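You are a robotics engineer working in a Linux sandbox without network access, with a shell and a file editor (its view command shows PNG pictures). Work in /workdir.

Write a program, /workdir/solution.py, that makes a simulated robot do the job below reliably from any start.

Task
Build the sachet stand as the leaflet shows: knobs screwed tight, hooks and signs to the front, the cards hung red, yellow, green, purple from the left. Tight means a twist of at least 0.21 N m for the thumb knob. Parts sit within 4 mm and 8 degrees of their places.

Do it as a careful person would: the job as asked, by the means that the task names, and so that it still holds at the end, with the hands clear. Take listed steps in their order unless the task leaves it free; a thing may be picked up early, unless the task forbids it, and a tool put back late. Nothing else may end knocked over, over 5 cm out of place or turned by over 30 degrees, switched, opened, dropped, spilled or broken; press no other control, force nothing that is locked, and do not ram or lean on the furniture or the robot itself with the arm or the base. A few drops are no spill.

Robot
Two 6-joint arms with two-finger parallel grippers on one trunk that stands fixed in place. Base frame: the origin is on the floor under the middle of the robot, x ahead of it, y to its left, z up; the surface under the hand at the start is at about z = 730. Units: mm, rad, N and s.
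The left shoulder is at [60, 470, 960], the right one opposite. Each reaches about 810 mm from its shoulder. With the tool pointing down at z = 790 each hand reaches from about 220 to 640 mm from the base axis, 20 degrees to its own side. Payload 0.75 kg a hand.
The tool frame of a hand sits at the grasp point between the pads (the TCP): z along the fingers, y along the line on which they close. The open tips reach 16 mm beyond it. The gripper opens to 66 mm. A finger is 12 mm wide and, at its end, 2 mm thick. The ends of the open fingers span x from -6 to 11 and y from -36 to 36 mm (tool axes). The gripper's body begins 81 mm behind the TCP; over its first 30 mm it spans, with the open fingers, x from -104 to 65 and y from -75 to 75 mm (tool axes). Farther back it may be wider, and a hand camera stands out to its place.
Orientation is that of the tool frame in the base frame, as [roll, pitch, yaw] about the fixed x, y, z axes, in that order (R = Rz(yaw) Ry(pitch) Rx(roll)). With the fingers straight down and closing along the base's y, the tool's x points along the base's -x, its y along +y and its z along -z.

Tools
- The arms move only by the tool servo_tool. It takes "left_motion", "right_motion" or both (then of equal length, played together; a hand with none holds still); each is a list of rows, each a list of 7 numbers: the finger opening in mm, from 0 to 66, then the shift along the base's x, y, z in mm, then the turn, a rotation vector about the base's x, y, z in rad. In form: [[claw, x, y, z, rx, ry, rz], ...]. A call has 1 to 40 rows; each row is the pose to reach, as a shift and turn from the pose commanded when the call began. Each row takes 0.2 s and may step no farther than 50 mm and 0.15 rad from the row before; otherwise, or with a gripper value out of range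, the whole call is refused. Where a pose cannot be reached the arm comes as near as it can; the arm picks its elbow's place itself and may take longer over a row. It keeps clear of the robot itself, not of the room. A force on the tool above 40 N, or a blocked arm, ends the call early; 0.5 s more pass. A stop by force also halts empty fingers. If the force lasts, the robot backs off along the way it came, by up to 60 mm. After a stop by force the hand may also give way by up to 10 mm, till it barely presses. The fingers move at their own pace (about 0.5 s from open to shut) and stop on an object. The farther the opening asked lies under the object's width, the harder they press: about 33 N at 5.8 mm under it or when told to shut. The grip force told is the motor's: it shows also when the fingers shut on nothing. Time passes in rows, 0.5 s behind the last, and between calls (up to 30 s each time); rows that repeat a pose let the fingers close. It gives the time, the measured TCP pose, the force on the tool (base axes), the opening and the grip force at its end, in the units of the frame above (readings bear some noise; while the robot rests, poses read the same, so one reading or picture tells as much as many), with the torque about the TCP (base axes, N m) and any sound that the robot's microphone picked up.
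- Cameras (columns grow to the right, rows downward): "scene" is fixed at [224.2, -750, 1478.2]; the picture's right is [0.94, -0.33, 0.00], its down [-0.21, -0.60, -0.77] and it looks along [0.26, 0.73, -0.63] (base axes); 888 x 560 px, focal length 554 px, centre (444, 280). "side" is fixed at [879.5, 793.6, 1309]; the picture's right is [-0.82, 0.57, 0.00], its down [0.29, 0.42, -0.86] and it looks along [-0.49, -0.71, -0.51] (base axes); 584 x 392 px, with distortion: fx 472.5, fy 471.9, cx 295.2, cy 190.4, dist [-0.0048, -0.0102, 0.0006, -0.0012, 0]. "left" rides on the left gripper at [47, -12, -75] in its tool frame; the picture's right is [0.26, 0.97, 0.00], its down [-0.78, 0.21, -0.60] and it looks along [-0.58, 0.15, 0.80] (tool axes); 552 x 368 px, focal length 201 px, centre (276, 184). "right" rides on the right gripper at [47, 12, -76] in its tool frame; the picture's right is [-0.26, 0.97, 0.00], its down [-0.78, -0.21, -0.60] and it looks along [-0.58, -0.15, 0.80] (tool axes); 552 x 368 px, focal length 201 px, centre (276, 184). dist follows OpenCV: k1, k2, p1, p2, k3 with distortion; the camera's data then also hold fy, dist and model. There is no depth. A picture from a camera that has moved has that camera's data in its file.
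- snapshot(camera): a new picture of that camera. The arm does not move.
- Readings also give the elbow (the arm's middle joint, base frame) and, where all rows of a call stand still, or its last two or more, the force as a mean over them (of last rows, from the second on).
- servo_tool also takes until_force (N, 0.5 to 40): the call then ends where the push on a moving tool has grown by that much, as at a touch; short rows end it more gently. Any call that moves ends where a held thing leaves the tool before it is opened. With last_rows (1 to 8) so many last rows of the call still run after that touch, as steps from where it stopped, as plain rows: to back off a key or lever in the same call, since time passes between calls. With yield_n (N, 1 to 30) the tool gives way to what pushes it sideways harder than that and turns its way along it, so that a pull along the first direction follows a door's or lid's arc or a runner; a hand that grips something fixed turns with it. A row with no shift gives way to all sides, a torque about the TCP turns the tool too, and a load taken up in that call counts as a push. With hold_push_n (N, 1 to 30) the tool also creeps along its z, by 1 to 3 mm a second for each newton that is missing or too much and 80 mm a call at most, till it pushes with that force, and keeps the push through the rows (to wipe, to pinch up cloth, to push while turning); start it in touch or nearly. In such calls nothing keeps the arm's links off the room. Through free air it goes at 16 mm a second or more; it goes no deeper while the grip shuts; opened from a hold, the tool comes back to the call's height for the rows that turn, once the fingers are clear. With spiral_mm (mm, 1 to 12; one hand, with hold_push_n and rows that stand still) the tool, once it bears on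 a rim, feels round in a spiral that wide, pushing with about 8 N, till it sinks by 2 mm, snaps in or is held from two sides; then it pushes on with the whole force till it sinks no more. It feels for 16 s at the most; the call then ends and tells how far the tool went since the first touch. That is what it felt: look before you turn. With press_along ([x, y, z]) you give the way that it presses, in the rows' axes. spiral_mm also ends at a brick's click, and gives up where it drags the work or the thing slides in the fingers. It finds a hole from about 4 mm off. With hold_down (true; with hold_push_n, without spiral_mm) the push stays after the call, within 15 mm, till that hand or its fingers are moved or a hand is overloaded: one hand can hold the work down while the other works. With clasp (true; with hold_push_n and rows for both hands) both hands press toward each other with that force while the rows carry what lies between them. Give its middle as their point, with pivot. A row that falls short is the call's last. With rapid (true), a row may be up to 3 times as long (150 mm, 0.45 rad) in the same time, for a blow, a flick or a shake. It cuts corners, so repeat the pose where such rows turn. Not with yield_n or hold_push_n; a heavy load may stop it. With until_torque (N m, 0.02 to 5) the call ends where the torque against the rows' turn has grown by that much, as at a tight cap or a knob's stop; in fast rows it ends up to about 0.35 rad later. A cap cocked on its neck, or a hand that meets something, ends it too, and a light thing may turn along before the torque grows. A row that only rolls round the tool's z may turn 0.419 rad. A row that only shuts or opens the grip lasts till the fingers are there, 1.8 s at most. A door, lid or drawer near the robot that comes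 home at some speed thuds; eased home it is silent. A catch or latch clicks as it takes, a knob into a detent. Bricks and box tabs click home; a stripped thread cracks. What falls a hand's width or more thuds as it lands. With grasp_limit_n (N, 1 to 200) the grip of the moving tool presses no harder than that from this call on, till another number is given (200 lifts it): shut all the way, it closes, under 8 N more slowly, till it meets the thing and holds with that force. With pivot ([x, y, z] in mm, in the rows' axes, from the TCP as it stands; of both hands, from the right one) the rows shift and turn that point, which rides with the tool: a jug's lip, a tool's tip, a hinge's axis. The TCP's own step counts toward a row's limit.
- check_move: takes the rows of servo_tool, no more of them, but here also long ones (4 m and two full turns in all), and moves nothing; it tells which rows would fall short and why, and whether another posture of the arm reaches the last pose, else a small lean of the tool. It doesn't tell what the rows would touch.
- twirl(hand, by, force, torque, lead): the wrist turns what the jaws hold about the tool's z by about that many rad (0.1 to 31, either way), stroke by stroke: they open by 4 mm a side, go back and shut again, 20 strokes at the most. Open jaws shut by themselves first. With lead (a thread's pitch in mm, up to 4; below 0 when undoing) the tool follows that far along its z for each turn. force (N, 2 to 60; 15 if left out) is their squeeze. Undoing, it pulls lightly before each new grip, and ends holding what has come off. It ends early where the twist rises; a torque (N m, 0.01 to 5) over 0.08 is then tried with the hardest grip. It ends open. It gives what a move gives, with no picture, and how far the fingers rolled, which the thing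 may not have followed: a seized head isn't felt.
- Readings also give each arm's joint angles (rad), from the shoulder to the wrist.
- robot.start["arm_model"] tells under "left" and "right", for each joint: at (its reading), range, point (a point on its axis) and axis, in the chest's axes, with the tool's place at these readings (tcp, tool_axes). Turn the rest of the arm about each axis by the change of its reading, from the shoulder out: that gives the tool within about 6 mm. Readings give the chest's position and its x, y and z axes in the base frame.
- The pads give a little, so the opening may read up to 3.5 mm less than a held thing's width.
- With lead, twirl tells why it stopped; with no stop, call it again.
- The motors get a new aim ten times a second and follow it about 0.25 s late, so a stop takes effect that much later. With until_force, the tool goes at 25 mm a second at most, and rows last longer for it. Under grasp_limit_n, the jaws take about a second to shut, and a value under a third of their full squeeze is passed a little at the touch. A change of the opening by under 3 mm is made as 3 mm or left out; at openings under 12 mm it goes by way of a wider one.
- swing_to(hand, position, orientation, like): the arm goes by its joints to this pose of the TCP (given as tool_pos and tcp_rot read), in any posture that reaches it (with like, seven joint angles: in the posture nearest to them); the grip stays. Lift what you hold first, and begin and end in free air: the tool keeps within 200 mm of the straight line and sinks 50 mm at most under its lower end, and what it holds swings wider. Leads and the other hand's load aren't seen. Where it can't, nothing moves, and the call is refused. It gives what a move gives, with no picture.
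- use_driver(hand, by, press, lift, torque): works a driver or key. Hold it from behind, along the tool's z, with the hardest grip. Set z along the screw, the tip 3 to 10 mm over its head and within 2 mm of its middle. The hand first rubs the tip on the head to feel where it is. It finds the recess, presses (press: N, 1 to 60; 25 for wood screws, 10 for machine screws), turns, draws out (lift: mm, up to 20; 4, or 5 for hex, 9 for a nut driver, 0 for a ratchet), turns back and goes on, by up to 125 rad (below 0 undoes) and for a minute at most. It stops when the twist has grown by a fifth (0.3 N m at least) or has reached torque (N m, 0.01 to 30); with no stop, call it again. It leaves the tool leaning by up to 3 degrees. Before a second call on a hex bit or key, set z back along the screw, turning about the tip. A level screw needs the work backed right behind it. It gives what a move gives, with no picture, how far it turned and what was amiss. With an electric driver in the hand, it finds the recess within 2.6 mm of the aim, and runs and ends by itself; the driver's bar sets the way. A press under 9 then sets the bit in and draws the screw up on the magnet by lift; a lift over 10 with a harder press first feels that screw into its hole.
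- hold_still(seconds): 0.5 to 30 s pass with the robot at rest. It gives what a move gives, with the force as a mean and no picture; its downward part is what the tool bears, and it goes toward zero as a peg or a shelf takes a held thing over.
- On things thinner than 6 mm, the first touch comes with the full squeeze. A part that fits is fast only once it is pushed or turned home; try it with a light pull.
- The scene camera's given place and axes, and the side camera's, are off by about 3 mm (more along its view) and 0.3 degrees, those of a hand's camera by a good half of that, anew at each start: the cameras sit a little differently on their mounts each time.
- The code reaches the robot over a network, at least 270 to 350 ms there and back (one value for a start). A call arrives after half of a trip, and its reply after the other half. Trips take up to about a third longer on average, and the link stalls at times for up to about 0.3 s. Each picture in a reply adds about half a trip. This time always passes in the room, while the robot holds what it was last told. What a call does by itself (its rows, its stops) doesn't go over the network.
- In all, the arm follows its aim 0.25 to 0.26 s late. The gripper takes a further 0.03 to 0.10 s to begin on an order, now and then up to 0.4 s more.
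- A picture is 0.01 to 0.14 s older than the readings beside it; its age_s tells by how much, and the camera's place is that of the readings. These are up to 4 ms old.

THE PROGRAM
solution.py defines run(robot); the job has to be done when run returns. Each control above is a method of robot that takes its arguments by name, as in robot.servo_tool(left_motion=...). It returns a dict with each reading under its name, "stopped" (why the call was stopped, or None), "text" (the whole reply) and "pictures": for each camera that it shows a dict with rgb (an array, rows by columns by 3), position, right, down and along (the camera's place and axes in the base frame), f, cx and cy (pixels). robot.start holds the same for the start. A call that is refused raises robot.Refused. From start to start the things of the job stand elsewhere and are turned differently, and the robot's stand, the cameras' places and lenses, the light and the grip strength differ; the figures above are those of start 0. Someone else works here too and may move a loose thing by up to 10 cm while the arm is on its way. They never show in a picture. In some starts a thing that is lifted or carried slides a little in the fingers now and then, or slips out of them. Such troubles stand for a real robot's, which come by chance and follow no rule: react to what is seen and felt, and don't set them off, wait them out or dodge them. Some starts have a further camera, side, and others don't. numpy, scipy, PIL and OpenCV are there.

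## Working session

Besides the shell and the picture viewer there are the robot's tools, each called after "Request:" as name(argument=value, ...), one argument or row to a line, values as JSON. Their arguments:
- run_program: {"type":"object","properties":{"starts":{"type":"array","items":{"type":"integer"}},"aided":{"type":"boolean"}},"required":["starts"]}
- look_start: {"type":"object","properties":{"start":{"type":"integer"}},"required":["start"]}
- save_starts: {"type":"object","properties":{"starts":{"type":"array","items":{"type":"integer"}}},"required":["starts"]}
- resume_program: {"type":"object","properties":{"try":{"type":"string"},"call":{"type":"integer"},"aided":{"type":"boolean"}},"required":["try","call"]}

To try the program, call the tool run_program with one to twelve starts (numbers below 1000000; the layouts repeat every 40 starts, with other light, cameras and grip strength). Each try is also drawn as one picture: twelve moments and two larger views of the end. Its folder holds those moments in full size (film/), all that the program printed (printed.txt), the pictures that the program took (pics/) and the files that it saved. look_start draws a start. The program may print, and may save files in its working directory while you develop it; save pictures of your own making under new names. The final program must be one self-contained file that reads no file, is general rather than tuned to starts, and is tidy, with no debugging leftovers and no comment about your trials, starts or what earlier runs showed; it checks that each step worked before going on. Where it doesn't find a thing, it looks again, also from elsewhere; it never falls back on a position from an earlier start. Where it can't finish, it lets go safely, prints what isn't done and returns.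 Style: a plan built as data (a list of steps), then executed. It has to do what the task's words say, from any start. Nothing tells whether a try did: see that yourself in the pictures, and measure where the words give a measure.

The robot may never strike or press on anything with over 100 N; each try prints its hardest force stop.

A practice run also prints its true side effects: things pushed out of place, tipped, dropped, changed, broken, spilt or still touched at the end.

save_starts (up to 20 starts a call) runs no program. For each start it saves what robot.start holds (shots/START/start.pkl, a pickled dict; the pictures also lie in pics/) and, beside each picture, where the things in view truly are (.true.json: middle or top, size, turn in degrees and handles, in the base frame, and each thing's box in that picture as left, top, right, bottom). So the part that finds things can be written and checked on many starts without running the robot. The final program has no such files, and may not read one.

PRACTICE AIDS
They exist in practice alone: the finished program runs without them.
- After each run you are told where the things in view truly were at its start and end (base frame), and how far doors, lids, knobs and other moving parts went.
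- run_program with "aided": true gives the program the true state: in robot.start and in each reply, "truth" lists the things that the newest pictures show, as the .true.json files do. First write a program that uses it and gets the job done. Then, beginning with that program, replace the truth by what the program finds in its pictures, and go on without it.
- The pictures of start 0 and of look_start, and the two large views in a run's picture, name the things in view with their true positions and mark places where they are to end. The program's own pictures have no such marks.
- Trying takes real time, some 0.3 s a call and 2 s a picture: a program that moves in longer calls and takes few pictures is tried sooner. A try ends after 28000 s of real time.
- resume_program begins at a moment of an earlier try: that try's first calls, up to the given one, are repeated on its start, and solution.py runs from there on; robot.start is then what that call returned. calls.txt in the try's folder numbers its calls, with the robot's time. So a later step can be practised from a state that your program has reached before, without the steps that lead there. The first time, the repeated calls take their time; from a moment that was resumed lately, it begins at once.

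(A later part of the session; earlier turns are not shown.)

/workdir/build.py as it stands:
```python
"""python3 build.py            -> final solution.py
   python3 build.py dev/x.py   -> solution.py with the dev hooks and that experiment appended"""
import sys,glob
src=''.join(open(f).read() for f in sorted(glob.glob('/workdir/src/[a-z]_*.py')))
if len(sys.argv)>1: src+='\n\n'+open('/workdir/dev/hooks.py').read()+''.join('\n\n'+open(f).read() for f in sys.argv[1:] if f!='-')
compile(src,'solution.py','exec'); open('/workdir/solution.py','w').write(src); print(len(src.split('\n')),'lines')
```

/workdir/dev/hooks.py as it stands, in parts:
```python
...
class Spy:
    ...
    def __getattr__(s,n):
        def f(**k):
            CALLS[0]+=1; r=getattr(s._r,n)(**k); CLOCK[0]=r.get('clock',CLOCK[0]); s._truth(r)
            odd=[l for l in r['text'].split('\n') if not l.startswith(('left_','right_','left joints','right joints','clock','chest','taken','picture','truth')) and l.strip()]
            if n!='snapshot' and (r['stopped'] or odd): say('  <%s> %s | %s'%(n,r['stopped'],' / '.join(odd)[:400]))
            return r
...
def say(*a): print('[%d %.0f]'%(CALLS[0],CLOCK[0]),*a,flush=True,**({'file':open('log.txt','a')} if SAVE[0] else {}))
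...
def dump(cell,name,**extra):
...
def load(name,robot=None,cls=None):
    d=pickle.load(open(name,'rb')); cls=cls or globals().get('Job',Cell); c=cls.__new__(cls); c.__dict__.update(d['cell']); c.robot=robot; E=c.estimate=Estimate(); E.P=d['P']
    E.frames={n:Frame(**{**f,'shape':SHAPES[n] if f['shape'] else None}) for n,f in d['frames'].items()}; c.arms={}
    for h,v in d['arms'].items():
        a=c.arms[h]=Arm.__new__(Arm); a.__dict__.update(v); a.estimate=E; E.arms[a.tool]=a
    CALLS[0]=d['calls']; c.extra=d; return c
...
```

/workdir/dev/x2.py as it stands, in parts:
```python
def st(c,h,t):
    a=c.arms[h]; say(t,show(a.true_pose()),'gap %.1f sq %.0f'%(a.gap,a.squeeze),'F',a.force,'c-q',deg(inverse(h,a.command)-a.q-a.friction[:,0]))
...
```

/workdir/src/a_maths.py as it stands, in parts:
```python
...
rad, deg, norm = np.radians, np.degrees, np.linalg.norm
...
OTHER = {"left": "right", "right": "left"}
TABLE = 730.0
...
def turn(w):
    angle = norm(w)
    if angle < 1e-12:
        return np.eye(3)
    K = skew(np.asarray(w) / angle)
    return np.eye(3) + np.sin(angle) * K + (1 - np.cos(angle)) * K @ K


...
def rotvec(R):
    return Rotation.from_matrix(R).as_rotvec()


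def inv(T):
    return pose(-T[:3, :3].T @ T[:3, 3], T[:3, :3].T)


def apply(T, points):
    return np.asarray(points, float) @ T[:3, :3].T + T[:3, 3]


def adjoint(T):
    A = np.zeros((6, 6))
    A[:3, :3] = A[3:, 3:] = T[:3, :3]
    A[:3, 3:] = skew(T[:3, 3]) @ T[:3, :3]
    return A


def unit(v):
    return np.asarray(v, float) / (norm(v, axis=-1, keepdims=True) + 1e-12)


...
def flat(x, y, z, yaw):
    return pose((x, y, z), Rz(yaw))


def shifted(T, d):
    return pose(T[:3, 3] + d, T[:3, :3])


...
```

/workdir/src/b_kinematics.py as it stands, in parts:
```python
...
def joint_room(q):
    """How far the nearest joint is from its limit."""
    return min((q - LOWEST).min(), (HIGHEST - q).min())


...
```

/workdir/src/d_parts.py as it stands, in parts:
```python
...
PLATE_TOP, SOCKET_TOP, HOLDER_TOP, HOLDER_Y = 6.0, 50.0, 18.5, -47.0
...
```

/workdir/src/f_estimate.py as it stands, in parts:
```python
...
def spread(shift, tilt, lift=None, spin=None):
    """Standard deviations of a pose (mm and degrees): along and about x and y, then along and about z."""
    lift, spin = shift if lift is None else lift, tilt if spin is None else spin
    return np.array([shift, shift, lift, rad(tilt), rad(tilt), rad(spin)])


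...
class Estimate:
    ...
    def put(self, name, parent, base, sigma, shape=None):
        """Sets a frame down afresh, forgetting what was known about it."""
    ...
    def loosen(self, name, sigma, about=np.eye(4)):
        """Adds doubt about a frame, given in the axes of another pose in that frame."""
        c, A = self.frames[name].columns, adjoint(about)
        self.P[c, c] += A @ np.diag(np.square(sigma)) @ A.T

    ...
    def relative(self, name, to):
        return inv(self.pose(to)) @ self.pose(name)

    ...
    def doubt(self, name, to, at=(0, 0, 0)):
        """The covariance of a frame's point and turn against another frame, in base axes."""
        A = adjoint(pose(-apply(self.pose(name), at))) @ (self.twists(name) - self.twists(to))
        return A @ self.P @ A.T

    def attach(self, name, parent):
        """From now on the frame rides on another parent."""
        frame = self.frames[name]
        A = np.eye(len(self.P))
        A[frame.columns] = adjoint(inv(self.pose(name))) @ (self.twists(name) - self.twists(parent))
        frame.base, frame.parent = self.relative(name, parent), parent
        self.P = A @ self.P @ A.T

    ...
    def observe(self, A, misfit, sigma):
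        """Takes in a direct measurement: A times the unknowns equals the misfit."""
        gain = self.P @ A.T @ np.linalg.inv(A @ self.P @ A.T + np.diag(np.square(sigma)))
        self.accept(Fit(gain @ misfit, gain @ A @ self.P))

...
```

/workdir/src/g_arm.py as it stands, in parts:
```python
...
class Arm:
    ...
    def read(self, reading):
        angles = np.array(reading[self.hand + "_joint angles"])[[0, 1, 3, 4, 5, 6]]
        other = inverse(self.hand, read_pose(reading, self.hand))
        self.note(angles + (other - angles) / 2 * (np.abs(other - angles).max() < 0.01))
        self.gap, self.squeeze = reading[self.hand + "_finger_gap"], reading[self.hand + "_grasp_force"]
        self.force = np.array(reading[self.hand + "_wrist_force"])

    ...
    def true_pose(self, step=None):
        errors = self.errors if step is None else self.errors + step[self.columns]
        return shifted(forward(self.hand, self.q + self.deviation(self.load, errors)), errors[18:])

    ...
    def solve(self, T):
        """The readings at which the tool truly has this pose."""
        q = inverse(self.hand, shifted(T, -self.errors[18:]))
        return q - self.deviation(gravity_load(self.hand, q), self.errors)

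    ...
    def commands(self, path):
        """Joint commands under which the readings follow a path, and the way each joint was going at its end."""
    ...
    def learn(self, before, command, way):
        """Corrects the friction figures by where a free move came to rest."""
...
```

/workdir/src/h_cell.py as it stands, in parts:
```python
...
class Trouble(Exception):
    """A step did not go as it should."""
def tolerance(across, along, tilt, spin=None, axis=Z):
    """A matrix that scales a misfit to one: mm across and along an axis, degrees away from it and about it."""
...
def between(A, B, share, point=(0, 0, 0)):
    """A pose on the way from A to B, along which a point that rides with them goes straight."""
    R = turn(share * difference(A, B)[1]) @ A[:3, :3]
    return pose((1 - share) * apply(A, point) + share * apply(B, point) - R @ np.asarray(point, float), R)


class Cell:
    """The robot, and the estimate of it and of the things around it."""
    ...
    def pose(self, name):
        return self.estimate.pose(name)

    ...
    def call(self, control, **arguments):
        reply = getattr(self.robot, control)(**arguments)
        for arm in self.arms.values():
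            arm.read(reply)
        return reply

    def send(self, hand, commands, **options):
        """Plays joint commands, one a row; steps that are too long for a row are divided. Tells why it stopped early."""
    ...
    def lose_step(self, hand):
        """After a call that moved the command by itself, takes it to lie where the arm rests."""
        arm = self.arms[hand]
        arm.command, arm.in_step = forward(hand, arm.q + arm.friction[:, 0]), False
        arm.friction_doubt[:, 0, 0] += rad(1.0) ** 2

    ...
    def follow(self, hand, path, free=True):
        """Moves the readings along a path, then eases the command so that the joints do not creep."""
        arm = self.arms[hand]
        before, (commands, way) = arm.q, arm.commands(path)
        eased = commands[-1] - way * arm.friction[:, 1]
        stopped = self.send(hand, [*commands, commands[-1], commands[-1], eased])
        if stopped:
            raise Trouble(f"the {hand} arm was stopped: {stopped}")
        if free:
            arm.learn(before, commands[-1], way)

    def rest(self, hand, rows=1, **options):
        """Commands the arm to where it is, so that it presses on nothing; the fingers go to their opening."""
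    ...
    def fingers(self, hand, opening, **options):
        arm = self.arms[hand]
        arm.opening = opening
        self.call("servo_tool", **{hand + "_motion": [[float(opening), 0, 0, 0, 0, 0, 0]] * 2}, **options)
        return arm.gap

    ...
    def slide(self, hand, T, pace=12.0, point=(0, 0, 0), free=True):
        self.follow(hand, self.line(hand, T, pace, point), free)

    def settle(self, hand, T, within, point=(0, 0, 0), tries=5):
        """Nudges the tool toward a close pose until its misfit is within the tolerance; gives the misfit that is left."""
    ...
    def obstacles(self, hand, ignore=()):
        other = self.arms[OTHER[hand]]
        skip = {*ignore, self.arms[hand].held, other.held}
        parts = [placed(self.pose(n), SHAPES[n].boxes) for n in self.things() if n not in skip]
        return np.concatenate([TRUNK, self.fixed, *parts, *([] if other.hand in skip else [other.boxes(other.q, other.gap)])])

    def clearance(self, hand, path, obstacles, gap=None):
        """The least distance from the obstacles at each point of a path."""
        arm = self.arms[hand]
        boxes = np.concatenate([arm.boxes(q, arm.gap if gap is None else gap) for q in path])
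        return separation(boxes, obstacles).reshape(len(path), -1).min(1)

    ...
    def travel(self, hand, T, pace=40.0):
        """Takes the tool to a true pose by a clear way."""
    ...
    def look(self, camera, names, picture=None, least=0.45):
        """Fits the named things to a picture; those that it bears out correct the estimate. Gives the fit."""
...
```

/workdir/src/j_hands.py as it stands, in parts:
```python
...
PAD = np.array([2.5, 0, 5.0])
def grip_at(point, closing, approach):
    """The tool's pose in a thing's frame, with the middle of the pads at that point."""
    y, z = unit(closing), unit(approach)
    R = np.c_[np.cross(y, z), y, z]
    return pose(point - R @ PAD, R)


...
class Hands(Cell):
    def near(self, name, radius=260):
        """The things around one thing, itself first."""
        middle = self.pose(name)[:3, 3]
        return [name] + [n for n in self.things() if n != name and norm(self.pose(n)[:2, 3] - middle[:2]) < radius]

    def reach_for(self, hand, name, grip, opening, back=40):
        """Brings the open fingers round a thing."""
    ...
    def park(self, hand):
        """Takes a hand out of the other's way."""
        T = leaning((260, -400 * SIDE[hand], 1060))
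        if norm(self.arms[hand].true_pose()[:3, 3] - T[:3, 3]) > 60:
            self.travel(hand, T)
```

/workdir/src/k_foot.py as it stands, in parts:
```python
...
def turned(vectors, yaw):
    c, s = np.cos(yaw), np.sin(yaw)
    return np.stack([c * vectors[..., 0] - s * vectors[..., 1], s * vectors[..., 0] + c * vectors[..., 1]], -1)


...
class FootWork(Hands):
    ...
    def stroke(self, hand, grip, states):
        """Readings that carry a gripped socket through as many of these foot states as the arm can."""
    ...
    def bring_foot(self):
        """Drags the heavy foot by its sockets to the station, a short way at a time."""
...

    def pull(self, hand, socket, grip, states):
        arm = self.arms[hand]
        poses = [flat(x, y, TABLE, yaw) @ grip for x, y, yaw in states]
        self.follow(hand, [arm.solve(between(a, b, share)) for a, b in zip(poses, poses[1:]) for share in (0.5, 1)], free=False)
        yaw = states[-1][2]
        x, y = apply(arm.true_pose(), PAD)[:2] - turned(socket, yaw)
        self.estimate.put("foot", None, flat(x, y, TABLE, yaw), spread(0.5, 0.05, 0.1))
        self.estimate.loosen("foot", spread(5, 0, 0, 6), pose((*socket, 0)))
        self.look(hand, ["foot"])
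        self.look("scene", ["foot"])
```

Request:
run_program(
  starts=[17],
  aided=true,
)

```text
start 17: the program crashed; ended at 131 s after 63 calls; force stops 1, the hardest at 40 N; side effects: sachet foot is still touched; picture: runs/015_start17/film.png
truly, at the start (base frame, mm): sachet stand foot middle [488.0, -6.0, 755.0], turned 120.0 degrees; sachet price plate middle [350.0, -316.0, 764.0], turned -90.0 degrees; cross bar middle [428.0, 418.0, 753.0], turned -1.0 degrees; square post middle [538.0, 364.0, 851.0], turned -91.0 degrees; square post middle [537.0, 294.0, 851.0], turned -91.0 degrees; display hook middle [352.0, 361.0, 754.0], turned -91.0 degrees; display hook middle [351.0, 313.0, 754.0], turned -91.0 degrees; display hook middle [351.0, 265.0, 754.0], turned -91.0 degrees; display hook middle [351.0, 217.0, 754.0], turned -91.0 degrees; spice header middle [440.0, -315.0, 769.0], turned -90.0 degrees; chilli sachet card middle [565.0, -282.0, 813.0], turned -90.0 degrees; turmeric sachet card middle [566.0, -410.0, 813.0], turned -90.0 degrees; mint sachet card middle [565.0, -218.0, 813.0], turned -90.0 degrees; masala sachet card middle [566.0, -346.0, 813.0], turned -90.0 degrees; thumb knob middle [541.0, 229.0, 746.0], turned -91.0 degrees; thumb knob middle [471.0, 230.0, 746.0], turned -91.0 degrees
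truly, at the end (base frame, mm): sachet stand foot middle [348.0, -46.0, 755.0], turned -149.0 degrees; sachet price plate middle [350.0, -316.0, 764.0], turned -90.0 degrees; cross bar middle [428.0, 418.0, 753.0], turned -1.0 degrees; square post middle [538.0, 364.0, 851.0], turned -91.0 degrees; square post middle [537.0, 294.0, 851.0], turned -91.0 degrees; display hook middle [352.0, 361.0, 754.0], turned -91.0 degrees; display hook middle [351.0, 313.0, 754.0], turned -91.0 degrees; display hook middle [351.0, 265.0, 754.0], turned -91.0 degrees; display hook middle [351.0, 217.0, 754.0], turned -91.0 degrees; spice header middle [440.0, -315.0, 769.0], turned -90.0 degrees; chilli sachet card middle [565.0, -282.0, 813.0], turned -90.0 degrees; turmeric sachet card middle [566.0, -410.0, 813.0], turned -90.0 degrees; mint sachet card middle [565.0, -218.0, 813.0], turned -90.0 degrees; masala sachet card middle [566.0, -346.0, 813.0], turned -90.0 degrees; thumb knob middle [541.0, 229.0, 746.0], turned -91.0 degrees; thumb knob middle [471.0, 230.0, 746.0], turned -91.0 degrees
Traceback (most recent call last):
  File "solution.py", line 1499, in run
    c.bring_foot(); c.park('left'); c.park('right'); c.call('hold_still',seconds=.5)
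    ~~~~~~~~~~~~^^
  File "solution.py", line 1377, in bring_foot
    self.pull(hand, socket, grip, states[:min(6, len(self.stroke(hand, grip, states)))])
    ~~~~~~~~~^^^^^^^^^^^^^^^^^^^^^^^^^^^^^^^^^^^^^^^^^^^^^^^^^^^^^^^^^^^^^^^^^^^^^^^^^^^
  File "solution.py", line 1490, in g
    r=f(s,*a,**k); after(s,r,*a,**k); return r
  File "solution.py", line 1387, in pull
    self.follow(hand, [arm.solve(between(a, b, share)) for a, b in zip(poses, poses[1:]) for share in (0.5, 1)], free=False)
    ~~~~~~~~~~~^^^^^^^^^^^^^^^^^^^^^^^^^^^^^^^^^^^^^^^^^^^^^^^^^^^^^^^^^^^^^^^^^^^^^^^^^^^^^^^^^^^^^^^^^^^^^^^^^^^^^^^^^^^^^
  File "solution.py", line 1026, in follow
    raise Trouble(f"the {hand} arm was stopped: {stopped}")
<run_path>.Trouble: the right arm was stopped: stopped in row 11 (right hand): the force on the tool passed its limit at 40 N (the readings are from after the stop); the commanded pose is now the measured one
```

```bash
cd /workdir; ./L 80 | grep -v "look scene"
```

```text
/workdir/runs/015_start17
[0 0]   look right z4.8 foot:82/203 LT:63/117 RT:91/159 h2:50/6 h3:85/54 h4:89/56 k2:80/36 plate:95/20 header:60/5 green:73/46 red:79/34 (0.2s)
[0 0]   look left z3.5 foot:96/157 LT:74/190 RT:85/80 p1:86/82 p2:94/73 h1:100/38 h2:97/36 h3:94/38 h4:100/41 k1:94/22 k2:92/26 bar:59/257 (0.2s)
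[0 0]   look side z2.6 foot:88/135 LT:94/226 RT:86/107 p1:95/101 p2:98/96 k1:59/11 k2:56/24 bar:94/253 plate:90/11 header:100/16 green:60/31 red:70/30 purple:29/28 yellow:46/26 (0.5s)
[0 0] foot (487.4 -5.7 730.1 | -0.0 0.0 120.2) [(5, 7), (14, 6), (2, 3), (15, 13), (3, 9)]
[5 17]   look left z1.6 foot:76/404 h4:46/46 (0.1s)
[7 20]   look left z1.2 foot:73/385 h4:100/5 (0.1s)
[12 29]   look left z2.2 foot:82/179 (0.1s)
[13 29] wanted [404.43 -18.41] 139.74512633981294
[13 29] pulled (290.5 48.4 760.3 | 180.0 -0.5 49.6) gap 31.0 sq 33 F [ 19.3 -17.7  -1.3] c-q [ 1.09 -1.31  0.48  0.91  0.65  1.06]
[13 29] foot (420.8 -6.7 730.0 | -0.0 -0.0 138.9) [(5, 6), (12, 6), (3, 4), (15, 9), (3, 8)]
[15 34]   look left z2.3 foot:80/179 (0.1s)
[16 34] wanted [397.87 -55.64] 156.99788066462833
[16 34] pulled (262.6 -28.9 760.9 | -179.6 -0.5 66.2) gap 31.0 sq 33 F [-8.7 23.1 -0.9] c-q [ 0.25 -0.63 -0.44  0.11  0.27  0.99]
[16 34] foot (403.2 -43.7 730.0 | -0.0 -0.0 155.6) [(5, 2), (15, 4), (12, 10), (15, 6), (0, 6)]
[18 39]   look left z2.6 foot:86/191 (0.1s)
[19 39] wanted [384.11 -63.07] 163.1919424019953
[19 39] pulled (253.0 -48.4 761.1 | -180.0 -1.1 72.4) gap 31.2 sq 33 F [-5.4 24.8  0.4] c-q [ 0.8  -0.76 -0.33  0.49  0.18  1.42]
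[19 39] foot (395.4 -51.6 730.0 | -0.0 -0.0 160.1) [(12, 8), (3, 5), (15, 10), (3, 8)]
[23 47]   look left z0.5 foot:68/367 (0.1s)
[26 59]   look right z1.9 foot:94/233 green:94/70 (0.1s)
[28 62]   look right z1.2 foot:84/263 green:94/51 (0.1s)
[33 72]   look right z1.1 foot:81/231 (0.1s)
[34 72] wanted [354.48  -5.77] 169.0571278667587
[34 72] pulled (499.3 -80.3 760.1 | -179.0 22.6 167.6) gap 31.0 sq 33 F [12.7 -2.  -0.1] c-q [ 2.34 -1.13  0.26  1.27  0.37 -0.35]
[34 72] foot (378.6 -22.3 730.0 | -0.0 0.0 167.0) [(15, 5), (12, 5), (15, 6), (3, 9)]
[38 79]   look right z1.2 foot:77/248 (0.1s)
[40 87]   look right z4.2 foot:66/373 h4:77/49 (0.1s)
[42 90]   look right z2.1 foot:75/386 h4:78/53 (0.1s)
[47 100]   look right z2.0 foot:79/271 (0.1s)
[48 100] wanted [369.69 -90.45] -171.80678824367203
[48 100] pulled (242.0 -138.4 765.1 | -179.8 -0.3 -81.5) gap 31.0 sq 33 F [ 8.3  9.  -8.1] c-q [ 0.29 -0.73  0.47  0.42  0.36  0.32]
[48 100] foot (369.9 -81.7 730.0 | 0.0 -0.0 -171.2) [(15, 1), (12, 6), (15, 6), (3, 7)]
[50 103]   look right z2.2 foot:75/265 (0.1s)
[51 103] wanted [365.78 -97.24] -166.92848981620125
[51 103] pulled (244.3 -155.3 765.3 | -179.9 -0.2 -78.1) gap 30.7 sq 32 F [ 8.8 10.4 -9.2] c-q [ 0.48 -0.84  0.43  0.21  0.33 -0.85]
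[51 103] foot (368.9 -90.7 730.0 | -0.0 -0.0 -168.1) [(12, 5), (15, 6), (3, 8)]
[55 110]   look right z1.8 foot:62/365 (0.1s)
[57 119]   look right z1.6 foot:87/222 RT:57/212 green:49/12 (0.1s)
[59 122]   look right z1.1 foot:80/264 RT:57/189 (0.1s)
[63 131]   <servo_tool> stopped in row 11 (right hand): the force on the tool passed its limit at 40 N (the readings are from after the stop); the commanded pose is now the measured one | stops so far: 1, the hardest at 40 N / sto
    self.follow(hand, [arm.solve(between(a, b, share)) for a, b in zip(poses, poses[1:]) for share in (0.5, 1)], free=False)
    ~~~~~~~~~~~^^^^^^^^^^^^^^^^^^^^^^^^^^^^^^^^^^^^^^^^^^^^^^^^^^^^^^^^^^^^^^^^^^^^^^^^^^^^^^^^^^^^^^^^^^^^^^^^^^^^^^^^^^^^^
  File "solution.py", line 1026, in follow
    raise Trouble(f"the {hand} arm was stopped: {stopped}")
<run_path>.Trouble: the right arm was stopped: stopped in row 11 (right hand): the force on the tool passed its limit at 40 N (the readings are from after the stop); the commanded pose is now the measured one
```

```bash
cd /workdir; python3 - <<'EOF'
p='src/h_cell.py'; s=open(p).read()
s=s.replace('''        stopped = self.send(hand, [*commands, commands[-1], commands[-1], eased])
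        if stopped:
            raise Trouble(f"the {hand} arm was stopped: {stopped}")
        if free:
            arm.learn(before, commands[-1], way)
''','''        stopped = self.send(hand, [*commands, commands[-1], commands[-1], eased])
        if stopped and free:
            raise Trouble(f"the {hand} arm was stopped: {stopped}")
        if free:
            arm.learn(before, commands[-1], way)
        return stopped
''')
open(p,'w').write(s)
p='src/k_foot.py'; s=open(p).read()
old=s[s.index("    def pull(self"):]
new='''    def pull(self, hand, socket, grip, states):
        """The foot holds the arm back, so the arm aims a little beyond; a stop by force only ends the stroke early."""
        arm, start = self.arms[hand], apply(self.arms[hand].true_pose(), PAD)
        poses = [flat(x, y, TABLE, yaw) @ grip for x, y, yaw in states]
        poses.append(shifted(poses[-1], 9 * unit(poses[-1][:3, 3] - poses[-2][:3, 3])))
        self.follow(hand, [arm.solve(between(a, b, share)) for a, b in zip(poses, poses[1:]) for share in (0.5, 1)], free=False)
        pad = apply(arm.true_pose(), PAD)
        yaw = states[np.argmin([norm(apply(T, PAD) - pad) for T in poses[:-1]])][2]
        self.estimate.put("foot", None, flat(*(pad[:2] - turned(socket, yaw)), TABLE, yaw), spread(0.5, 0.05, 0.1))
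        self.estimate.loosen("foot", spread(5, 0, 0, 6), pose((*socket, 0)))
        self.look(hand, ["foot"])
        self.look("scene", ["foot"])
        return norm(pad - start)
'''
s=s.replace(old,new)
s=s.replace("""            self.pull(hand, socket, grip, states[:min(6, len(self.stroke(hand, grip, states)))])
""","""            if self.pull(hand, socket, grip, states[:min(6, len(self.stroke(hand, grip, states)))]) < 8:
                barred.append((hold, states[1]))
""")
open(p,'w').write(s)
EOF
cat >> dev/x2.py <<'EOF'
def resume(robot,run,tag='end'):
    import glob
    d=glob.glob('/workdir/runs/%03d_*'%run)[0]
    f=(glob.glob(f'{d}/{tag}.pkl')+sorted(glob.glob(f'{d}/o/{tag}_*.pkl')))[0]
    return load(f,Spy(robot))
def finish(c,name='end'):
    c.call('hold_still',seconds=.5); dump(c,name+'.pkl'); say('saved',name)
EOF
cat > dev/x3.py <<'EOF'
def run(robot):
    c=resume(robot,15,'0059')
    c.bring_foot(); c.park('left'); c.park('right'); finish(c)
EOF
python3 build.py dev/x2.py dev/x3.py
```

```text
1512 lines
```

Request:
resume_program(
  try="015_start17",
  call=59,
  aided=true,
)

```text
start 17: the program ran to its end; ended at 224 s after 53 calls; force stops 1, the hardest at 40 N; side effects: none; picture: runs/016_start17/film.png
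truly, at the start (base frame, mm): sachet stand foot middle [488.0, -6.0, 755.0], turned 120.0 degrees; sachet price plate middle [350.0, -316.0, 764.0], turned -90.0 degrees; cross bar middle [428.0, 418.0, 753.0], turned -1.0 degrees; square post middle [538.0, 364.0, 851.0], turned -91.0 degrees; square post middle [537.0, 294.0, 851.0], turned -91.0 degrees; display hook middle [352.0, 361.0, 754.0], turned -91.0 degrees; display hook middle [351.0, 313.0, 754.0], turned -91.0 degrees; display hook middle [351.0, 265.0, 754.0], turned -91.0 degrees; display hook middle [351.0, 217.0, 754.0], turned -91.0 degrees; spice header middle [440.0, -315.0, 769.0], turned -90.0 degrees; chilli sachet card middle [565.0, -282.0, 813.0], turned -90.0 degrees; turmeric sachet card middle [566.0, -410.0, 813.0], turned -90.0 degrees; mint sachet card middle [565.0, -218.0, 813.0], turned -90.0 degrees; masala sachet card middle [566.0, -346.0, 813.0], turned -90.0 degrees; thumb knob middle [541.0, 229.0, 746.0], turned -91.0 degrees; thumb knob middle [471.0, 230.0, 746.0], turned -91.0 degrees
truly, at the end (base frame, mm): sachet stand foot middle [326.0, 0.0, 755.0], turned -85.0 degrees; sachet price plate middle [350.0, -316.0, 764.0], turned -90.0 degrees; cross bar middle [428.0, 418.0, 753.0], turned -1.0 degrees; square post middle [538.0, 364.0, 851.0], turned -91.0 degrees; square post middle [537.0, 294.0, 851.0], turned -91.0 degrees; display hook middle [352.0, 361.0, 754.0], turned -91.0 degrees; display hook middle [351.0, 313.0, 754.0], turned -91.0 degrees; display hook middle [351.0, 265.0, 754.0], turned -91.0 degrees; display hook middle [351.0, 217.0, 754.0], turned -91.0 degrees; spice header middle [440.0, -315.0, 769.0], turned -90.0 degrees; chilli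 sachet card middle [565.0, -282.0, 813.0], turned -90.0 degrees; turmeric sachet card middle [566.0, -410.0, 813.0], turned -90.0 degrees; mint sachet card middle [565.0, -218.0, 813.0], turned -90.0 degrees; masala sachet card middle [566.0, -346.0, 813.0], turned -90.0 degrees; thumb knob middle [541.0, 229.0, 746.0], turned -91.0 degrees; thumb knob middle [471.0, 230.0, 746.0], turned -91.0 degrees
```

```bash
cd /workdir; ./L 80 | grep -v "look "
```

```text
/workdir/runs/016_start17
[59 0] foot (368.7 -90.7 730.0 | -0.0 -0.0 -168.1) [(12, 4), (15, 6), (3, 9)]
[69 137] wanted [349.34 -38.09] -151.05449435802853
[69 137] pulled (489.9 -1.6 764.9 | -178.4 21.1 -150.2) gap 31.2 sq 33 F [ -7.4 -16.9   0.7] c-q [ 1.06 -0.21 -0.16  0.8  -1.04  1.25]
[69 137] foot (354.4 -46.8 730.0 | 0.0 0.0 -149.7) [(12, 3), (15, 5), (1, 6)]
[70 141]   <servo_tool> stopped in row 11 (right hand): the force on the tool passed its limit at 40 N (the readings are from after the stop); the commanded pose is now the measured one | stops so far: 1, the hardest at 40 N / sto
[72 141] wanted [326.38 -22.59] -139.62250424538158
[72 141] pulled (453.2 40.4 764.5 | -178.7 20.7 -139.1) gap 31.0 sq 33 F [12.5 16.8  3. ] c-q [ 0. -0. -0.  0.  0. -0.]
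[72 141] foot (329.7 -27.3 730.0 | -0.0 0.0 -139.3) [(15, 5), (3, 6)]
[73 144]   <servo_tool> None | stops so far: 1, the hardest at 40 N
[74 146]   <servo_tool> None | stops so far: 1, the hardest at 40 N
[75 148]   <servo_tool> None | stops so far: 1, the hardest at 40 N
[77 154]   <servo_tool> None | stops so far: 1, the hardest at 40 N
[79 157]   <servo_tool> None | stops so far: 1, the hardest at 40 N
[81 159]   <servo_tool> None | stops so far: 1, the hardest at 40 N
[82 162]   <servo_tool> None | stops so far: 1, the hardest at 40 N
[83 163]   <servo_tool> None | stops so far: 1, the hardest at 40 N
[84 167]   <servo_tool> None | stops so far: 1, the hardest at 40 N
[86 167] wanted [411.88  -5.67] -119.28360795826451
[86 167] pulled (374.0 -144.7 757.8 | 178.1 0.2 -28.2) gap 31.2 sq 33 F [-3.2 -5.5 -4.6] c-q [ 0.12 -1.17 -0.5   0.12 -0.42  1.94]
[86 167] foot (404.8 -9.5 730.0 | -0.0 -0.0 -116.8) [(1, 6)]
[87 170]   <servo_tool> None | stops so far: 1, the hardest at 40 N
[88 171]   <servo_tool> None | stops so far: 1, the hardest at 40 N
[89 174]   <servo_tool> None | stops so far: 1, the hardest at 40 N
[91 183]   <servo_tool> None | stops so far: 1, the hardest at 40 N
[92 189]   <servo_tool> None | stops so far: 1, the hardest at 40 N
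[94 192]   <servo_tool> None | stops so far: 1, the hardest at 40 N
[96 195]   <servo_tool> None | stops so far: 1, the hardest at 40 N
[97 197]   <servo_tool> None | stops so far: 1, the hardest at 40 N
[98 199]   <servo_tool> None | stops so far: 1, the hardest at 40 N
[99 200]   <servo_tool> None | stops so far: 1, the hardest at 40 N
[100 202]   <servo_tool> None | stops so far: 1, the hardest at 40 N
[101 206]   <servo_tool> None | stops so far: 1, the hardest at 40 N
[103 206] wanted [335.75   3.15] -95.02103161418518
[103 206] pulled (370.9 144.0 757.8 | -179.1 21.0 88.0) gap 31.0 sq 33 F [14.7 -5.8 -3.3] c-q [ 0.9  -1.38 -0.12 -0.27  0.68 -1.09]
[103 206] foot (338.7 8.9 730.0 | -0.0 -0.0 -90.9) [(1, 1)]
[104 210]   <servo_tool> None | stops so far: 1, the hardest at 40 N
[106 210] wanted [324.91  -5.25] -87.51931564116936
[106 210] pulled (343.8 137.1 757.9 | -179.3 20.6 94.1) gap 31.0 sq 33 F [ 3.4  4.9 -4.6] c-q [ 1.11 -1.34 -0.31  0.64  0.33 -0.76]
[106 210] foot (324.5 -0.0 730.0 | -0.0 -0.0 -85.5) [(1, 0)]
[107 212]   <servo_tool> None | stops so far: 1, the hardest at 40 N
[108 214]   <servo_tool> None | stops so far: 1, the hardest at 40 N
[109 216]   <servo_tool> None | stops so far: 1, the hardest at 40 N
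[111 222]   <servo_tool> None | stops so far: 1, the hardest at 40 N
[112 224]   <hold_still> None | stops so far: 1, the hardest at 40 N
[112 224] saved end
```

```bash
cd /workdir; tail -2 runs/016_start17/calls.txt; sed -i "s/'picture','truth'))/'picture','truth','stops so far'))/" dev/hooks.py
cat >> src/j_hands.py <<'EOF'

    def strain(self, hand, T, gap, obstacles):
        """How ill a tool pose suits an arm; infinite where the arm cannot take it."""
        q = self.arms[hand].solve(T)
        if joint_room(q) < 0.04:
            return np.inf
        room = self.clearance(hand, [q], obstacles, gap)[0]
        if room < 3:
            return np.inf
        return 40 * max(0.3 - joint_room(q), 0) + 25 * max(0.95 - q[2], 0) + 10 * max(0.45 - q[4], 0) + 0.6 * max(14 - room, 0)

    def take(self, hand, name, grip, opening, width):
        """Closes the fingers on a thing; from then on it rides with the tool, flat between the pads."""
        arm, estimate = self.arms[hand], self.estimate
        self.reach_for(hand, name, grip, opening)
        self.fingers(hand, 0)
        if not width - 3.6 < arm.gap < width + 2.5:
            raise Trouble(f"the fingers did not close on the {name}")
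        estimate.attach(name, arm.tool)
        arm.held = name
        self.align_with_pads(hand, grip)

    def align_with_pads(self, hand, grip):
        arm, estimate = self.arms[hand], self.estimate
        name, pads = arm.held, pose(PAD)
        estimate.loosen(name, [0.5, 3, 0.5, rad(5), rad(1.2), rad(5)], grip @ pads)
        for _ in range(2):
            off = inv(pads) @ estimate.relative(name, arm.tool) @ grip @ pads
            A = np.zeros((6, len(estimate.P)))
            A[:, estimate.frames[name].columns] = adjoint(inv(grip @ pads))
            estimate.observe(A[1::2], -np.r_[off[:3, 3], rotvec(off[:3, :3])][1::2], [0.25, rad(0.7), rad(0.7)])

    def tool_for(self, hand, T):
        """The tool's pose at which the held thing has this pose."""
        arm = self.arms[hand]
        return T @ inv(self.estimate.relative(arm.held, arm.tool))
EOF
cat >> dev/x2.py <<'EOF'
def rel(c,name,to,seat,t=''):
    D=inv(seat)@c.estimate.relative(name,to); C=c.estimate.doubt(name,to); s=np.sqrt(np.diag(C))
    say(t,name,'off',D[:3,3].round(1),deg(rotvec(D[:3,:3])).round(1),'sd',s[:3].round(1),deg(s[3:]).round(1))
def choose(c,h,name,grips,poses,gap,ign=()):
    obs=c.obstacles(h,[name,OTHER[h],*ign]); sc=[k+sum(c.strain(h,P@G,gap,obs) for P in poses) for k,G in grips]
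    say('grip scores',np.round(sc,1)); return grips[int(np.argmin(sc))][1]
def leaned(point,closing,leans,w=.1):
    out=[]
    for s in (1,-1):
        for l in leans: out.append((w*abs(l),grip_at(np.array(point,float),s*closing,turn(rad(l)*closing)@-Z)))
    return out
EOF
cat > dev/x5.py <<'EOF'
def run(robot):
    c=resume(robot,16); h='right'; a=c.arms[h]; seat=pose((0,HOLDER_Y,PLATE_TOP))
    G=choose(c,h,'plate',leaned((0,0,42),Y,(-30,-15,0,15,30)),[c.pose('plate'),c.pose('foot')@seat],20)
    c.take(h,'plate',G,20,4); st(c,h,'took'); rel(c,'plate',a.tool,inv(G))
    c.slide(h,shifted(a.true_pose(),35*Z)); c.look(h,c.near('plate')); rel(c,'plate',a.tool,inv(G))
    goal=lambda z: c.tool_for(h,shifted(c.pose('foot')@seat,z*Z))
    c.travel(h,goal(12.5+18)); 
    for z in (18,5,5):
        p=c.estimate.relative('plate',a.tool)[:3,3]
        say('misfit',c.settle(h,goal(12.5+z),tolerance(.6,2,1),p,4)); rel(c,'plate','foot',seat,'settled')
        c.look(h,['plate','foot']); rel(c,'plate','foot',seat,'looked')
    finish(c)
EOF
python3 build.py dev/x2.py dev/x5.py
```

```text
111 222.5 s servo_tool
112 223.9 s hold_still
1568 lines
```

Request:
resume_program(
  try="016_start17",
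  call=112,
  aided=true,
)

```text
start 17: the program ran to its end; ended at 274 s after 26 calls; force stops 1, the hardest at 40 N; side effects: sachet price is still touched; picture: runs/017_start17/film.png
truly, at the start (base frame, mm): sachet stand foot middle [488.0, -6.0, 755.0], turned 120.0 degrees; sachet price plate middle [350.0, -316.0, 764.0], turned -90.0 degrees; cross bar middle [428.0, 418.0, 753.0], turned -1.0 degrees; square post middle [538.0, 364.0, 851.0], turned -91.0 degrees; square post middle [537.0, 294.0, 851.0], turned -91.0 degrees; display hook middle [352.0, 361.0, 754.0], turned -91.0 degrees; display hook middle [351.0, 313.0, 754.0], turned -91.0 degrees; display hook middle [351.0, 265.0, 754.0], turned -91.0 degrees; display hook middle [351.0, 217.0, 754.0], turned -91.0 degrees; spice header middle [440.0, -315.0, 769.0], turned -90.0 degrees; chilli sachet card middle [565.0, -282.0, 813.0], turned -90.0 degrees; turmeric sachet card middle [566.0, -410.0, 813.0], turned -90.0 degrees; mint sachet card middle [565.0, -218.0, 813.0], turned -90.0 degrees; masala sachet card middle [566.0, -346.0, 813.0], turned -90.0 degrees; thumb knob middle [541.0, 229.0, 746.0], turned -91.0 degrees; thumb knob middle [471.0, 230.0, 746.0], turned -91.0 degrees
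truly, at the end (base frame, mm): sachet stand foot middle [326.0, 0.0, 755.0], turned -85.0 degrees; sachet price plate middle [277.0, -4.0, 777.0], turned -86.0 degrees; cross bar middle [428.0, 418.0, 753.0], turned -1.0 degrees; square post middle [538.0, 364.0, 851.0], turned -91.0 degrees; square post middle [537.0, 294.0, 851.0], turned -91.0 degrees; display hook middle [352.0, 361.0, 754.0], turned -91.0 degrees; display hook middle [351.0, 313.0, 754.0], turned -91.0 degrees; display hook middle [351.0, 265.0, 754.0], turned -91.0 degrees; display hook middle [351.0, 217.0, 754.0], turned -91.0 degrees; spice header middle [438.0, -316.0, 769.0], turned -90.0 degrees; chilli sachet card middle [563.0, -283.0, 813.0], turned -90.0 degrees; turmeric sachet card middle [564.0, -411.0, 813.0], turned -89.0 degrees; mint sachet card middle [562.0, -219.0, 813.0], turned -90.0 degrees; masala sachet card middle [563.0, -347.0, 813.0], turned -90.0 degrees; thumb knob middle [541.0, 229.0, 746.0], turned -91.0 degrees; thumb knob middle [471.0, 230.0, 746.0], turned -91.0 degrees
```

```bash
cd /workdir; ./L 80
```

```text
/workdir/runs/017_start17
[112 0] grip scores [inf 2.1 0.  1.5 5.7 inf 2.9 0.  1.5 5.3]
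[115 231]   look right z4.0 plate:98/95 RT:88/192 header:100/95 (0.2s)
[117 234]   look right z1.7 plate:96/105 RT:91/196 header:100/88 (0.1s)
[119 238] took (350.4 -319.8 785.7 | -179.7 0.2 89.9) gap 2.9 sq 33 F [-3.6 -2.6  2.3] c-q [-0.09  0.08 -0.01  0.12 -0.07 -0.25]
[119 238]  plate off [ 0.1 -0.  -0.8] [-0.   0.1  0. ] sd [0.4 1.4 1. ] [1.3 0.5 0.5]
[121 241]   look right z2.8 plate:98/76 RT:98/167 header:97/155 (0.1s)
[121 241]  plate off [-0.3  0.2 -0.8] [0.2 1.4 0. ] sd [0.2 0.3 0.8] [0.3 0.2 0.4]
[126 256] misfit 5.465152385704501
[126 256] settled plate off [ 1.6 -1.9 23.4] [ 0.3  0.2 -0.2] sd [2.7 3.  2.5] [0.7 0.5 0.7]
[127 256]   look right z2.4 plate:96/77 foot:69/255 (0.1s)
[127 256] looked plate off [ 3.1 -5.8 23.2] [-0.  -0.2 -0.5] sd [0.2 0.2 0.9] [0.3 0.3 0.4]
[131 264] misfit 9.210456305134738
[131 264] settled plate off [ 4.  -3.6 15. ] [ 1.7  0.7 -0.1] sd [1.3 1.7 1.4] [0.4 0.4 0.5]
[132 264]   look right z1.5 plate:96/77 foot:84/194 (0.1s)
[132 264] looked plate off [ 3.2 -3.  15.3] [2.1 0.7 0. ] sd [0.2 0.2 0.9] [0.3 0.3 0.4]
[136 272] misfit 3.795174458420702
[136 272] settled plate off [ 0.5 -1.7 14.6] [ 1.9 -0.6  0. ] sd [1.3 1.8 1.5] [0.4 0.4 0.4]
[137 272]   look right z1.4 plate:96/77 foot:87/192 (0.1s)
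[137 272] looked plate off [ 1.  -2.  14.3] [ 2.  -0.8 -0.3] sd [0.2 0.2 0.8] [0.2 0.3 0.3]
[138 274] saved end
```

```bash
cd /workdir; cat >> dev/x2.py <<'EOF'
_follow=Cell.follow
JL=[False]
def follow_(s,hand,path,free=True,**k):
    a=s.arms[hand]; q0=a.q.copy(); f0=a.friction.copy(); r=_follow(s,hand,path,free,**k)
    if JL[0]:
        f=lambda v:' '.join('%5.2f'%x if abs(x)<9.9 else '%5.0f'%x for x in deg(v))
        say('want',f(path[-1]-q0),'| miss',f(a.q-path[-1]),'| ctr',f(f0[:,0]),'| play',f(f0[:,1]))
    return r
Cell.follow=follow_
EOF
sed -i 's/^    c=resume(robot,16);/    JL[0]=True; c=resume(robot,16);/' dev/x5.py; python3 build.py dev/x2.py dev/x5.py
```

```text
1577 lines
```

Request:
resume_program(
  try="016_start17",
  call=112,
  aided=true,
)

```text
start 17: the program ran to its end; ended at 271 s after 24 calls; force stops 0; side effects: sachet price is still touched; picture: runs/018_start17/film.png
truly, at the start (base frame, mm): sachet stand foot middle [488.0, -6.0, 755.0], turned 120.0 degrees; sachet price plate middle [350.0, -316.0, 764.0], turned -90.0 degrees; cross bar middle [428.0, 418.0, 753.0], turned -1.0 degrees; square post middle [538.0, 364.0, 851.0], turned -91.0 degrees; square post middle [537.0, 294.0, 851.0], turned -91.0 degrees; display hook middle [352.0, 361.0, 754.0], turned -91.0 degrees; display hook middle [351.0, 313.0, 754.0], turned -91.0 degrees; display hook middle [351.0, 265.0, 754.0], turned -91.0 degrees; display hook middle [351.0, 217.0, 754.0], turned -91.0 degrees; spice header middle [440.0, -315.0, 769.0], turned -90.0 degrees; chilli sachet card middle [565.0, -282.0, 813.0], turned -90.0 degrees; turmeric sachet card middle [566.0, -410.0, 813.0], turned -90.0 degrees; mint sachet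 card middle [565.0, -218.0, 813.0], turned -90.0 degrees; masala sachet card middle [566.0, -346.0, 813.0], turned -90.0 degrees; thumb knob middle [541.0, 229.0, 746.0], turned -91.0 degrees; thumb knob middle [471.0, 230.0, 746.0], turned -91.0 degrees
truly, at the end (base frame, mm): sachet stand foot middle [326.0, 0.0, 755.0], turned -85.0 degrees; sachet price plate middle [277.0, -4.0, 777.0], turned -85.0 degrees; cross bar middle [428.0, 418.0, 753.0], turned -1.0 degrees; square post middle [538.0, 364.0, 851.0], turned -91.0 degrees; square post middle [537.0, 294.0, 851.0], turned -91.0 degrees; display hook middle [352.0, 361.0, 754.0], turned -91.0 degrees; display hook middle [351.0, 313.0, 754.0], turned -91.0 degrees; display hook middle [351.0, 265.0, 754.0], turned -91.0 degrees; display hook middle [351.0, 217.0, 754.0], turned -91.0 degrees; spice header middle [439.0, -316.0, 769.0], turned -89.0 degrees; chilli sachet card middle [563.0, -283.0, 813.0], turned -89.0 degrees; turmeric sachet card middle [565.0, -411.0, 813.0], turned -89.0 degrees; mint sachet card middle [563.0, -219.0, 813.0], turned -89.0 degrees; masala sachet card middle [564.0, -347.0, 813.0], turned -89.0 degrees; thumb knob middle [541.0, 229.0, 746.0], turned -91.0 degrees; thumb knob middle [471.0, 230.0, 746.0], turned -91.0 degrees
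```

```bash
cd /workdir; ./L 80
```

```text
/workdir/runs/018_start17
[112 0] grip scores [inf 2.1 0.  1.5 5.7 inf 2.9 0.  1.5 5.3]
[114 231] want  7.65    40  5.03  0.60   -43    97 | miss  0.11  0.52  0.25  0.02 -0.02 -0.16 | ctr  0.00  0.00  0.00  0.00  0.00  0.00 | play  0.20  0.47  0.25  0.08  0.19  0.03
[115 231]   look right z4.1 plate:97/95 RT:86/189 header:100/93 (0.2s)
[116 234] want  0.70  2.58  2.99 -0.29 -7.85  1.16 | miss -0.08 -0.10  0.12  0.05  0.11 -0.13 | ctr -0.10 -0.37 -0.24 -0.02  0.02  0.16 | play  0.20  0.33  0.25  0.08  0.19  0.03
[117 234]   look right z1.4 plate:96/108 RT:92/195 header:100/87 (0.1s)
[118 237] want  0.18  4.18  0.67 -0.33 -5.04  0.44 | miss  0.01  0.04 -0.26  0.14  0.41 -0.14 | ctr -0.05 -0.32 -0.31 -0.05 -0.05  0.24 | play  0.20  0.34  0.25  0.09  0.19  0.03
[119 238] took (351.4 -318.9 785.5 | -179.6 0.3 90.0) gap 2.9 sq 33 F [5.2 1.7 7.6] c-q [-0.06 -0.01  0.12  0.12  0.03 -0.34]
[119 238]  plate off [ 0.9 -0.  -0.6] [-0. -0.  0.] sd [0.4 1.4 1. ] [1.3 0.5 0.5]
[120 240] want  0.00 -5.58 -0.94  0.02  6.59 -0.03 | miss -0.09  0.92  0.26 -0.30 -0.28  0.40 | ctr -0.06 -0.34 -0.19 -0.11 -0.23  0.30 | play  0.20  0.34  0.25  0.11  0.20  0.03
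[121 240]   look right z2.1 plate:97/74 RT:97/165 header:95/152 (0.1s)
[121 240]  plate off [ 0.3  0.1 -0.5] [ 0.2  0.6 -0.1] sd [0.2 0.3 0.8] [0.3 0.2 0.4]
[122 249] want    38    28   -50  0.59    22    32 | miss -0.28  0.23 -0.21 -0.12  0.35  0.22 | ctr -0.06 -0.80 -0.32 -0.11 -0.10  0.30 | play  0.20  0.76  0.35  0.11  0.29  0.03
[123 251] want  0.00  0.00  0.00  0.31 -0.37 -0.24 | miss  0.10 -0.01  0.05 -0.23 -0.54  0.24 | ctr  0.18 -0.98 -0.13  0.00 -0.42  0.10 | play  0.17  0.73  0.34  0.11  0.27  0.04
[124 253] want  0.00  0.00  0.00  0.00  0.47  0.00 | miss  0.01  0.02  0.29  0.03 -0.45 -0.01 | ctr  0.18 -0.98 -0.13  0.12 -0.16 -0.02 | play  0.17  0.73  0.34  0.11  0.12  0.05
[124 253] misfit 1.4609259519565416
[124 253] settled plate off [-0.1 -0.2 27.7] [-0.1  0.2 -0. ] sd [2.7 2.9 2.5] [0.6 0.5 0.7]
[125 253]   look right z1.8 plate:97/76 foot:78/224 (0.1s)
[125 253] looked plate off [ 0.2 -3.6 28.7] [-0.6  0.1 -0. ] sd [0.2 0.2 0.9] [0.3 0.3 0.4]
[126 255] want  0.00  1.24  0.00 -0.75 -1.46  0.25 | miss  0.11 -0.12  0.35  0.03 -0.08  0.06 | ctr  0.18 -0.98 -0.13  0.12 -0.03 -0.02 | play  0.17  0.73  0.34  0.11  0.20  0.05
[127 257] want  0.00  0.00  0.00 -0.32 -0.37  0.28 | miss  0.01 -0.00  0.04  0.30 -0.18 -0.26 | ctr  0.18 -0.93 -0.13  0.10 -0.01 -0.04 | play  0.17  0.74  0.34  0.12  0.18  0.03
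[128 259] want  0.00  0.00  0.00 -0.36  0.00  0.30 | miss  0.03  0.03  0.10  0.01  0.01 -0.19 | ctr  0.18 -0.93 -0.13  0.03  0.02  0.03 | play  0.17  0.74  0.34  0.17  0.16  0.07
[129 260] want  0.00  0.00  0.00  0.00  0.00  0.28 | miss  0.11  0.01  0.01  0.03 -0.01 -0.12 | ctr  0.18 -0.93 -0.13  0.02  0.02  0.06 | play  0.17  0.74  0.34  0.17  0.16  0.10
[129 260] misfit 2.5826884544667696
[129 260] settled plate off [-0.4 -1.4 15.9] [0.4 0.  0.2] sd [1.1 1.3 1.3] [0.4 0.3 0.4]
[130 260]   look right z0.8 plate:96/75 foot:84/204 (0.1s)
[130 260] looked plate off [-0.4 -1.4 16.3] [0.4 0.1 0.1] sd [0.2 0.2 0.9] [0.3 0.3 0.4]
[131 263] want  0.00  0.00  0.00 -0.36  0.00  0.32 | miss  0.11  0.02  0.00  0.06  0.03 -0.02 | ctr  0.18 -0.93 -0.13  0.02  0.02  0.08 | play  0.17  0.74  0.34  0.17  0.16  0.11
[132 265] want  0.00  0.00  0.00 -0.32  0.00  0.27 | miss  0.11  0.00 -0.00  0.01  0.07  0.04 | ctr  0.18 -0.93 -0.13  0.01  0.02  0.08 | play  0.17  0.74  0.34  0.17  0.16  0.11
[133 266] want  0.00 -0.19  0.00 -0.26  0.00  0.18 | miss  0.10  0.16  0.03  0.06 -0.12  0.16 | ctr  0.18 -0.93 -0.13  0.01  0.02  0.08 | play  0.17  0.74  0.34  0.17  0.16  0.11
[134 268] want  0.00  0.00  0.00 -0.29  0.00  0.00 | miss  0.12  0.02  0.06 -0.08  0.13  0.03 | ctr  0.18 -1.01 -0.13  0.01  0.02  0.06 | play  0.17  0.81  0.34  0.18  0.16  0.09
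[134 268] misfit 3.0465411509932316
[134 268] settled plate off [ 0.8 -1.3 15.8] [ 1.3 -0.6  0.1] sd [1.1 0.9 1. ] [0.3 0.3 0.4]
[135 268]   look right z0.7 plate:95/74 foot:83/207 (0.1s)
[135 268] looked plate off [ 0.8 -1.6 15.8] [ 1.2 -0.6 -0.1] sd [0.2 0.2 0.8] [0.2 0.2 0.3]
[136 270] saved end
```

```bash
cd /workdir; cat > dev/x6.py <<'EOF'
def run(robot):
    c=resume(robot,18); h='right'; a=c.arms[h]; seat=pose((0,HOLDER_Y,PLATE_TOP))
    c.call('servo_tool',right_motion=[[0.,0,0,0,0,0,0]]*2,hold_push_n=12,spiral_mm=4,press_along=[0,0,-1]); st(c,h,'spiral'); rel(c,'plate','foot',seat)
    c.estimate.loosen('plate',spread(1,2)); c.look(h,['plate','foot']); rel(c,'plate','foot',seat); c.lose_step(h)
    finish(c)
EOF
python3 build.py dev/x2.py dev/x6.py
```

```text
1570 lines
```

Request:
resume_program(
  try="018_start17",
  call=136,
  aided=true,
)

```text
start 17: the program ran to its end; ended at 281 s after 3 calls; force stops 0; side effects: sachet price is still touched; picture: runs/019_start17/film.png
truly, at the start (base frame, mm): sachet stand foot middle [488.0, -6.0, 755.0], turned 120.0 degrees; sachet price plate middle [350.0, -316.0, 764.0], turned -90.0 degrees; cross bar middle [428.0, 418.0, 753.0], turned -1.0 degrees; square post middle [538.0, 364.0, 851.0], turned -91.0 degrees; square post middle [537.0, 294.0, 851.0], turned -91.0 degrees; display hook middle [352.0, 361.0, 754.0], turned -91.0 degrees; display hook middle [351.0, 313.0, 754.0], turned -91.0 degrees; display hook middle [351.0, 265.0, 754.0], turned -91.0 degrees; display hook middle [351.0, 217.0, 754.0], turned -91.0 degrees; spice header middle [440.0, -315.0, 769.0], turned -90.0 degrees; chilli sachet card middle [565.0, -282.0, 813.0], turned -90.0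 degrees; turmeric sachet card middle [566.0, -410.0, 813.0], turned -90.0 degrees; mint sachet card middle [565.0, -218.0, 813.0], turned -90.0 degrees; masala sachet card middle [566.0, -346.0, 813.0], turned -90.0 degrees; thumb knob middle [541.0, 229.0, 746.0], turned -91.0 degrees; thumb knob middle [471.0, 230.0, 746.0], turned -91.0 degrees
truly, at the end (base frame, mm): sachet stand foot middle [326.0, 0.0, 755.0], turned -85.0 degrees; sachet price plate middle [279.0, -3.0, 764.0], turned -85.0 degrees; cross bar middle [428.0, 418.0, 753.0], turned -1.0 degrees; square post middle [538.0, 364.0, 851.0], turned -91.0 degrees; square post middle [537.0, 294.0, 851.0], turned -91.0 degrees; display hook middle [352.0, 361.0, 754.0], turned -91.0 degrees; display hook middle [351.0, 313.0, 754.0], turned -91.0 degrees; display hook middle [351.0, 265.0, 754.0], turned -91.0 degrees; display hook middle [351.0, 217.0, 754.0], turned -91.0 degrees; spice header middle [439.0, -316.0, 769.0], turned -89.0 degrees; chilli sachet card middle [563.0, -283.0, 813.0], turned -89.0 degrees; turmeric sachet card middle [565.0, -411.0, 813.0], turned -89.0 degrees; mint sachet card middle [563.0, -219.0, 813.0], turned -89.0 degrees; masala sachet card middle [564.0, -347.0, 813.0], turned -89.0 degrees; thumb knob middle [541.0, 229.0, 746.0], turned -91.0 degrees; thumb knob middle [471.0, 230.0, 746.0], turned -91.0 degrees
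```

```bash
cd /workdir; ./L 80; ls runs/019*/o
```

```text
/workdir/runs/019_start17
[137 278]   <servo_tool> stopped in row 2 (right hand): it sank and bears again, or is held from two sides; the commanded pose is now the measured one | the right tool went since the first touch: [0.6, -1.8, -11.2] / stopped in ro
[137 278] spiral (276.9 -5.4 786.9 | 178.2 0.3 94.8) gap 2.9 sq 33 F [2.7 6.  1.5] c-q [ 0.03 -0.7  -1.5   0.22  3.22  0.04]
[137 278]  plate off [-0.2  0.7  3.1] [1.9 0.5 0. ] sd [0.8 1.2 1.2] [0.3 0.3 0.4]
[138 278]   look right z0.6 plate:95/48 foot:80/232 (0.1s)
[138 278]  plate off [0.  0.7 2.7] [ 2.1  0.4 -0.4] sd [0.7 0.7 1.2] [0.8 0.7 1. ]
[139 280] saved end
0138_right.jpg
0138_right.pkl
```

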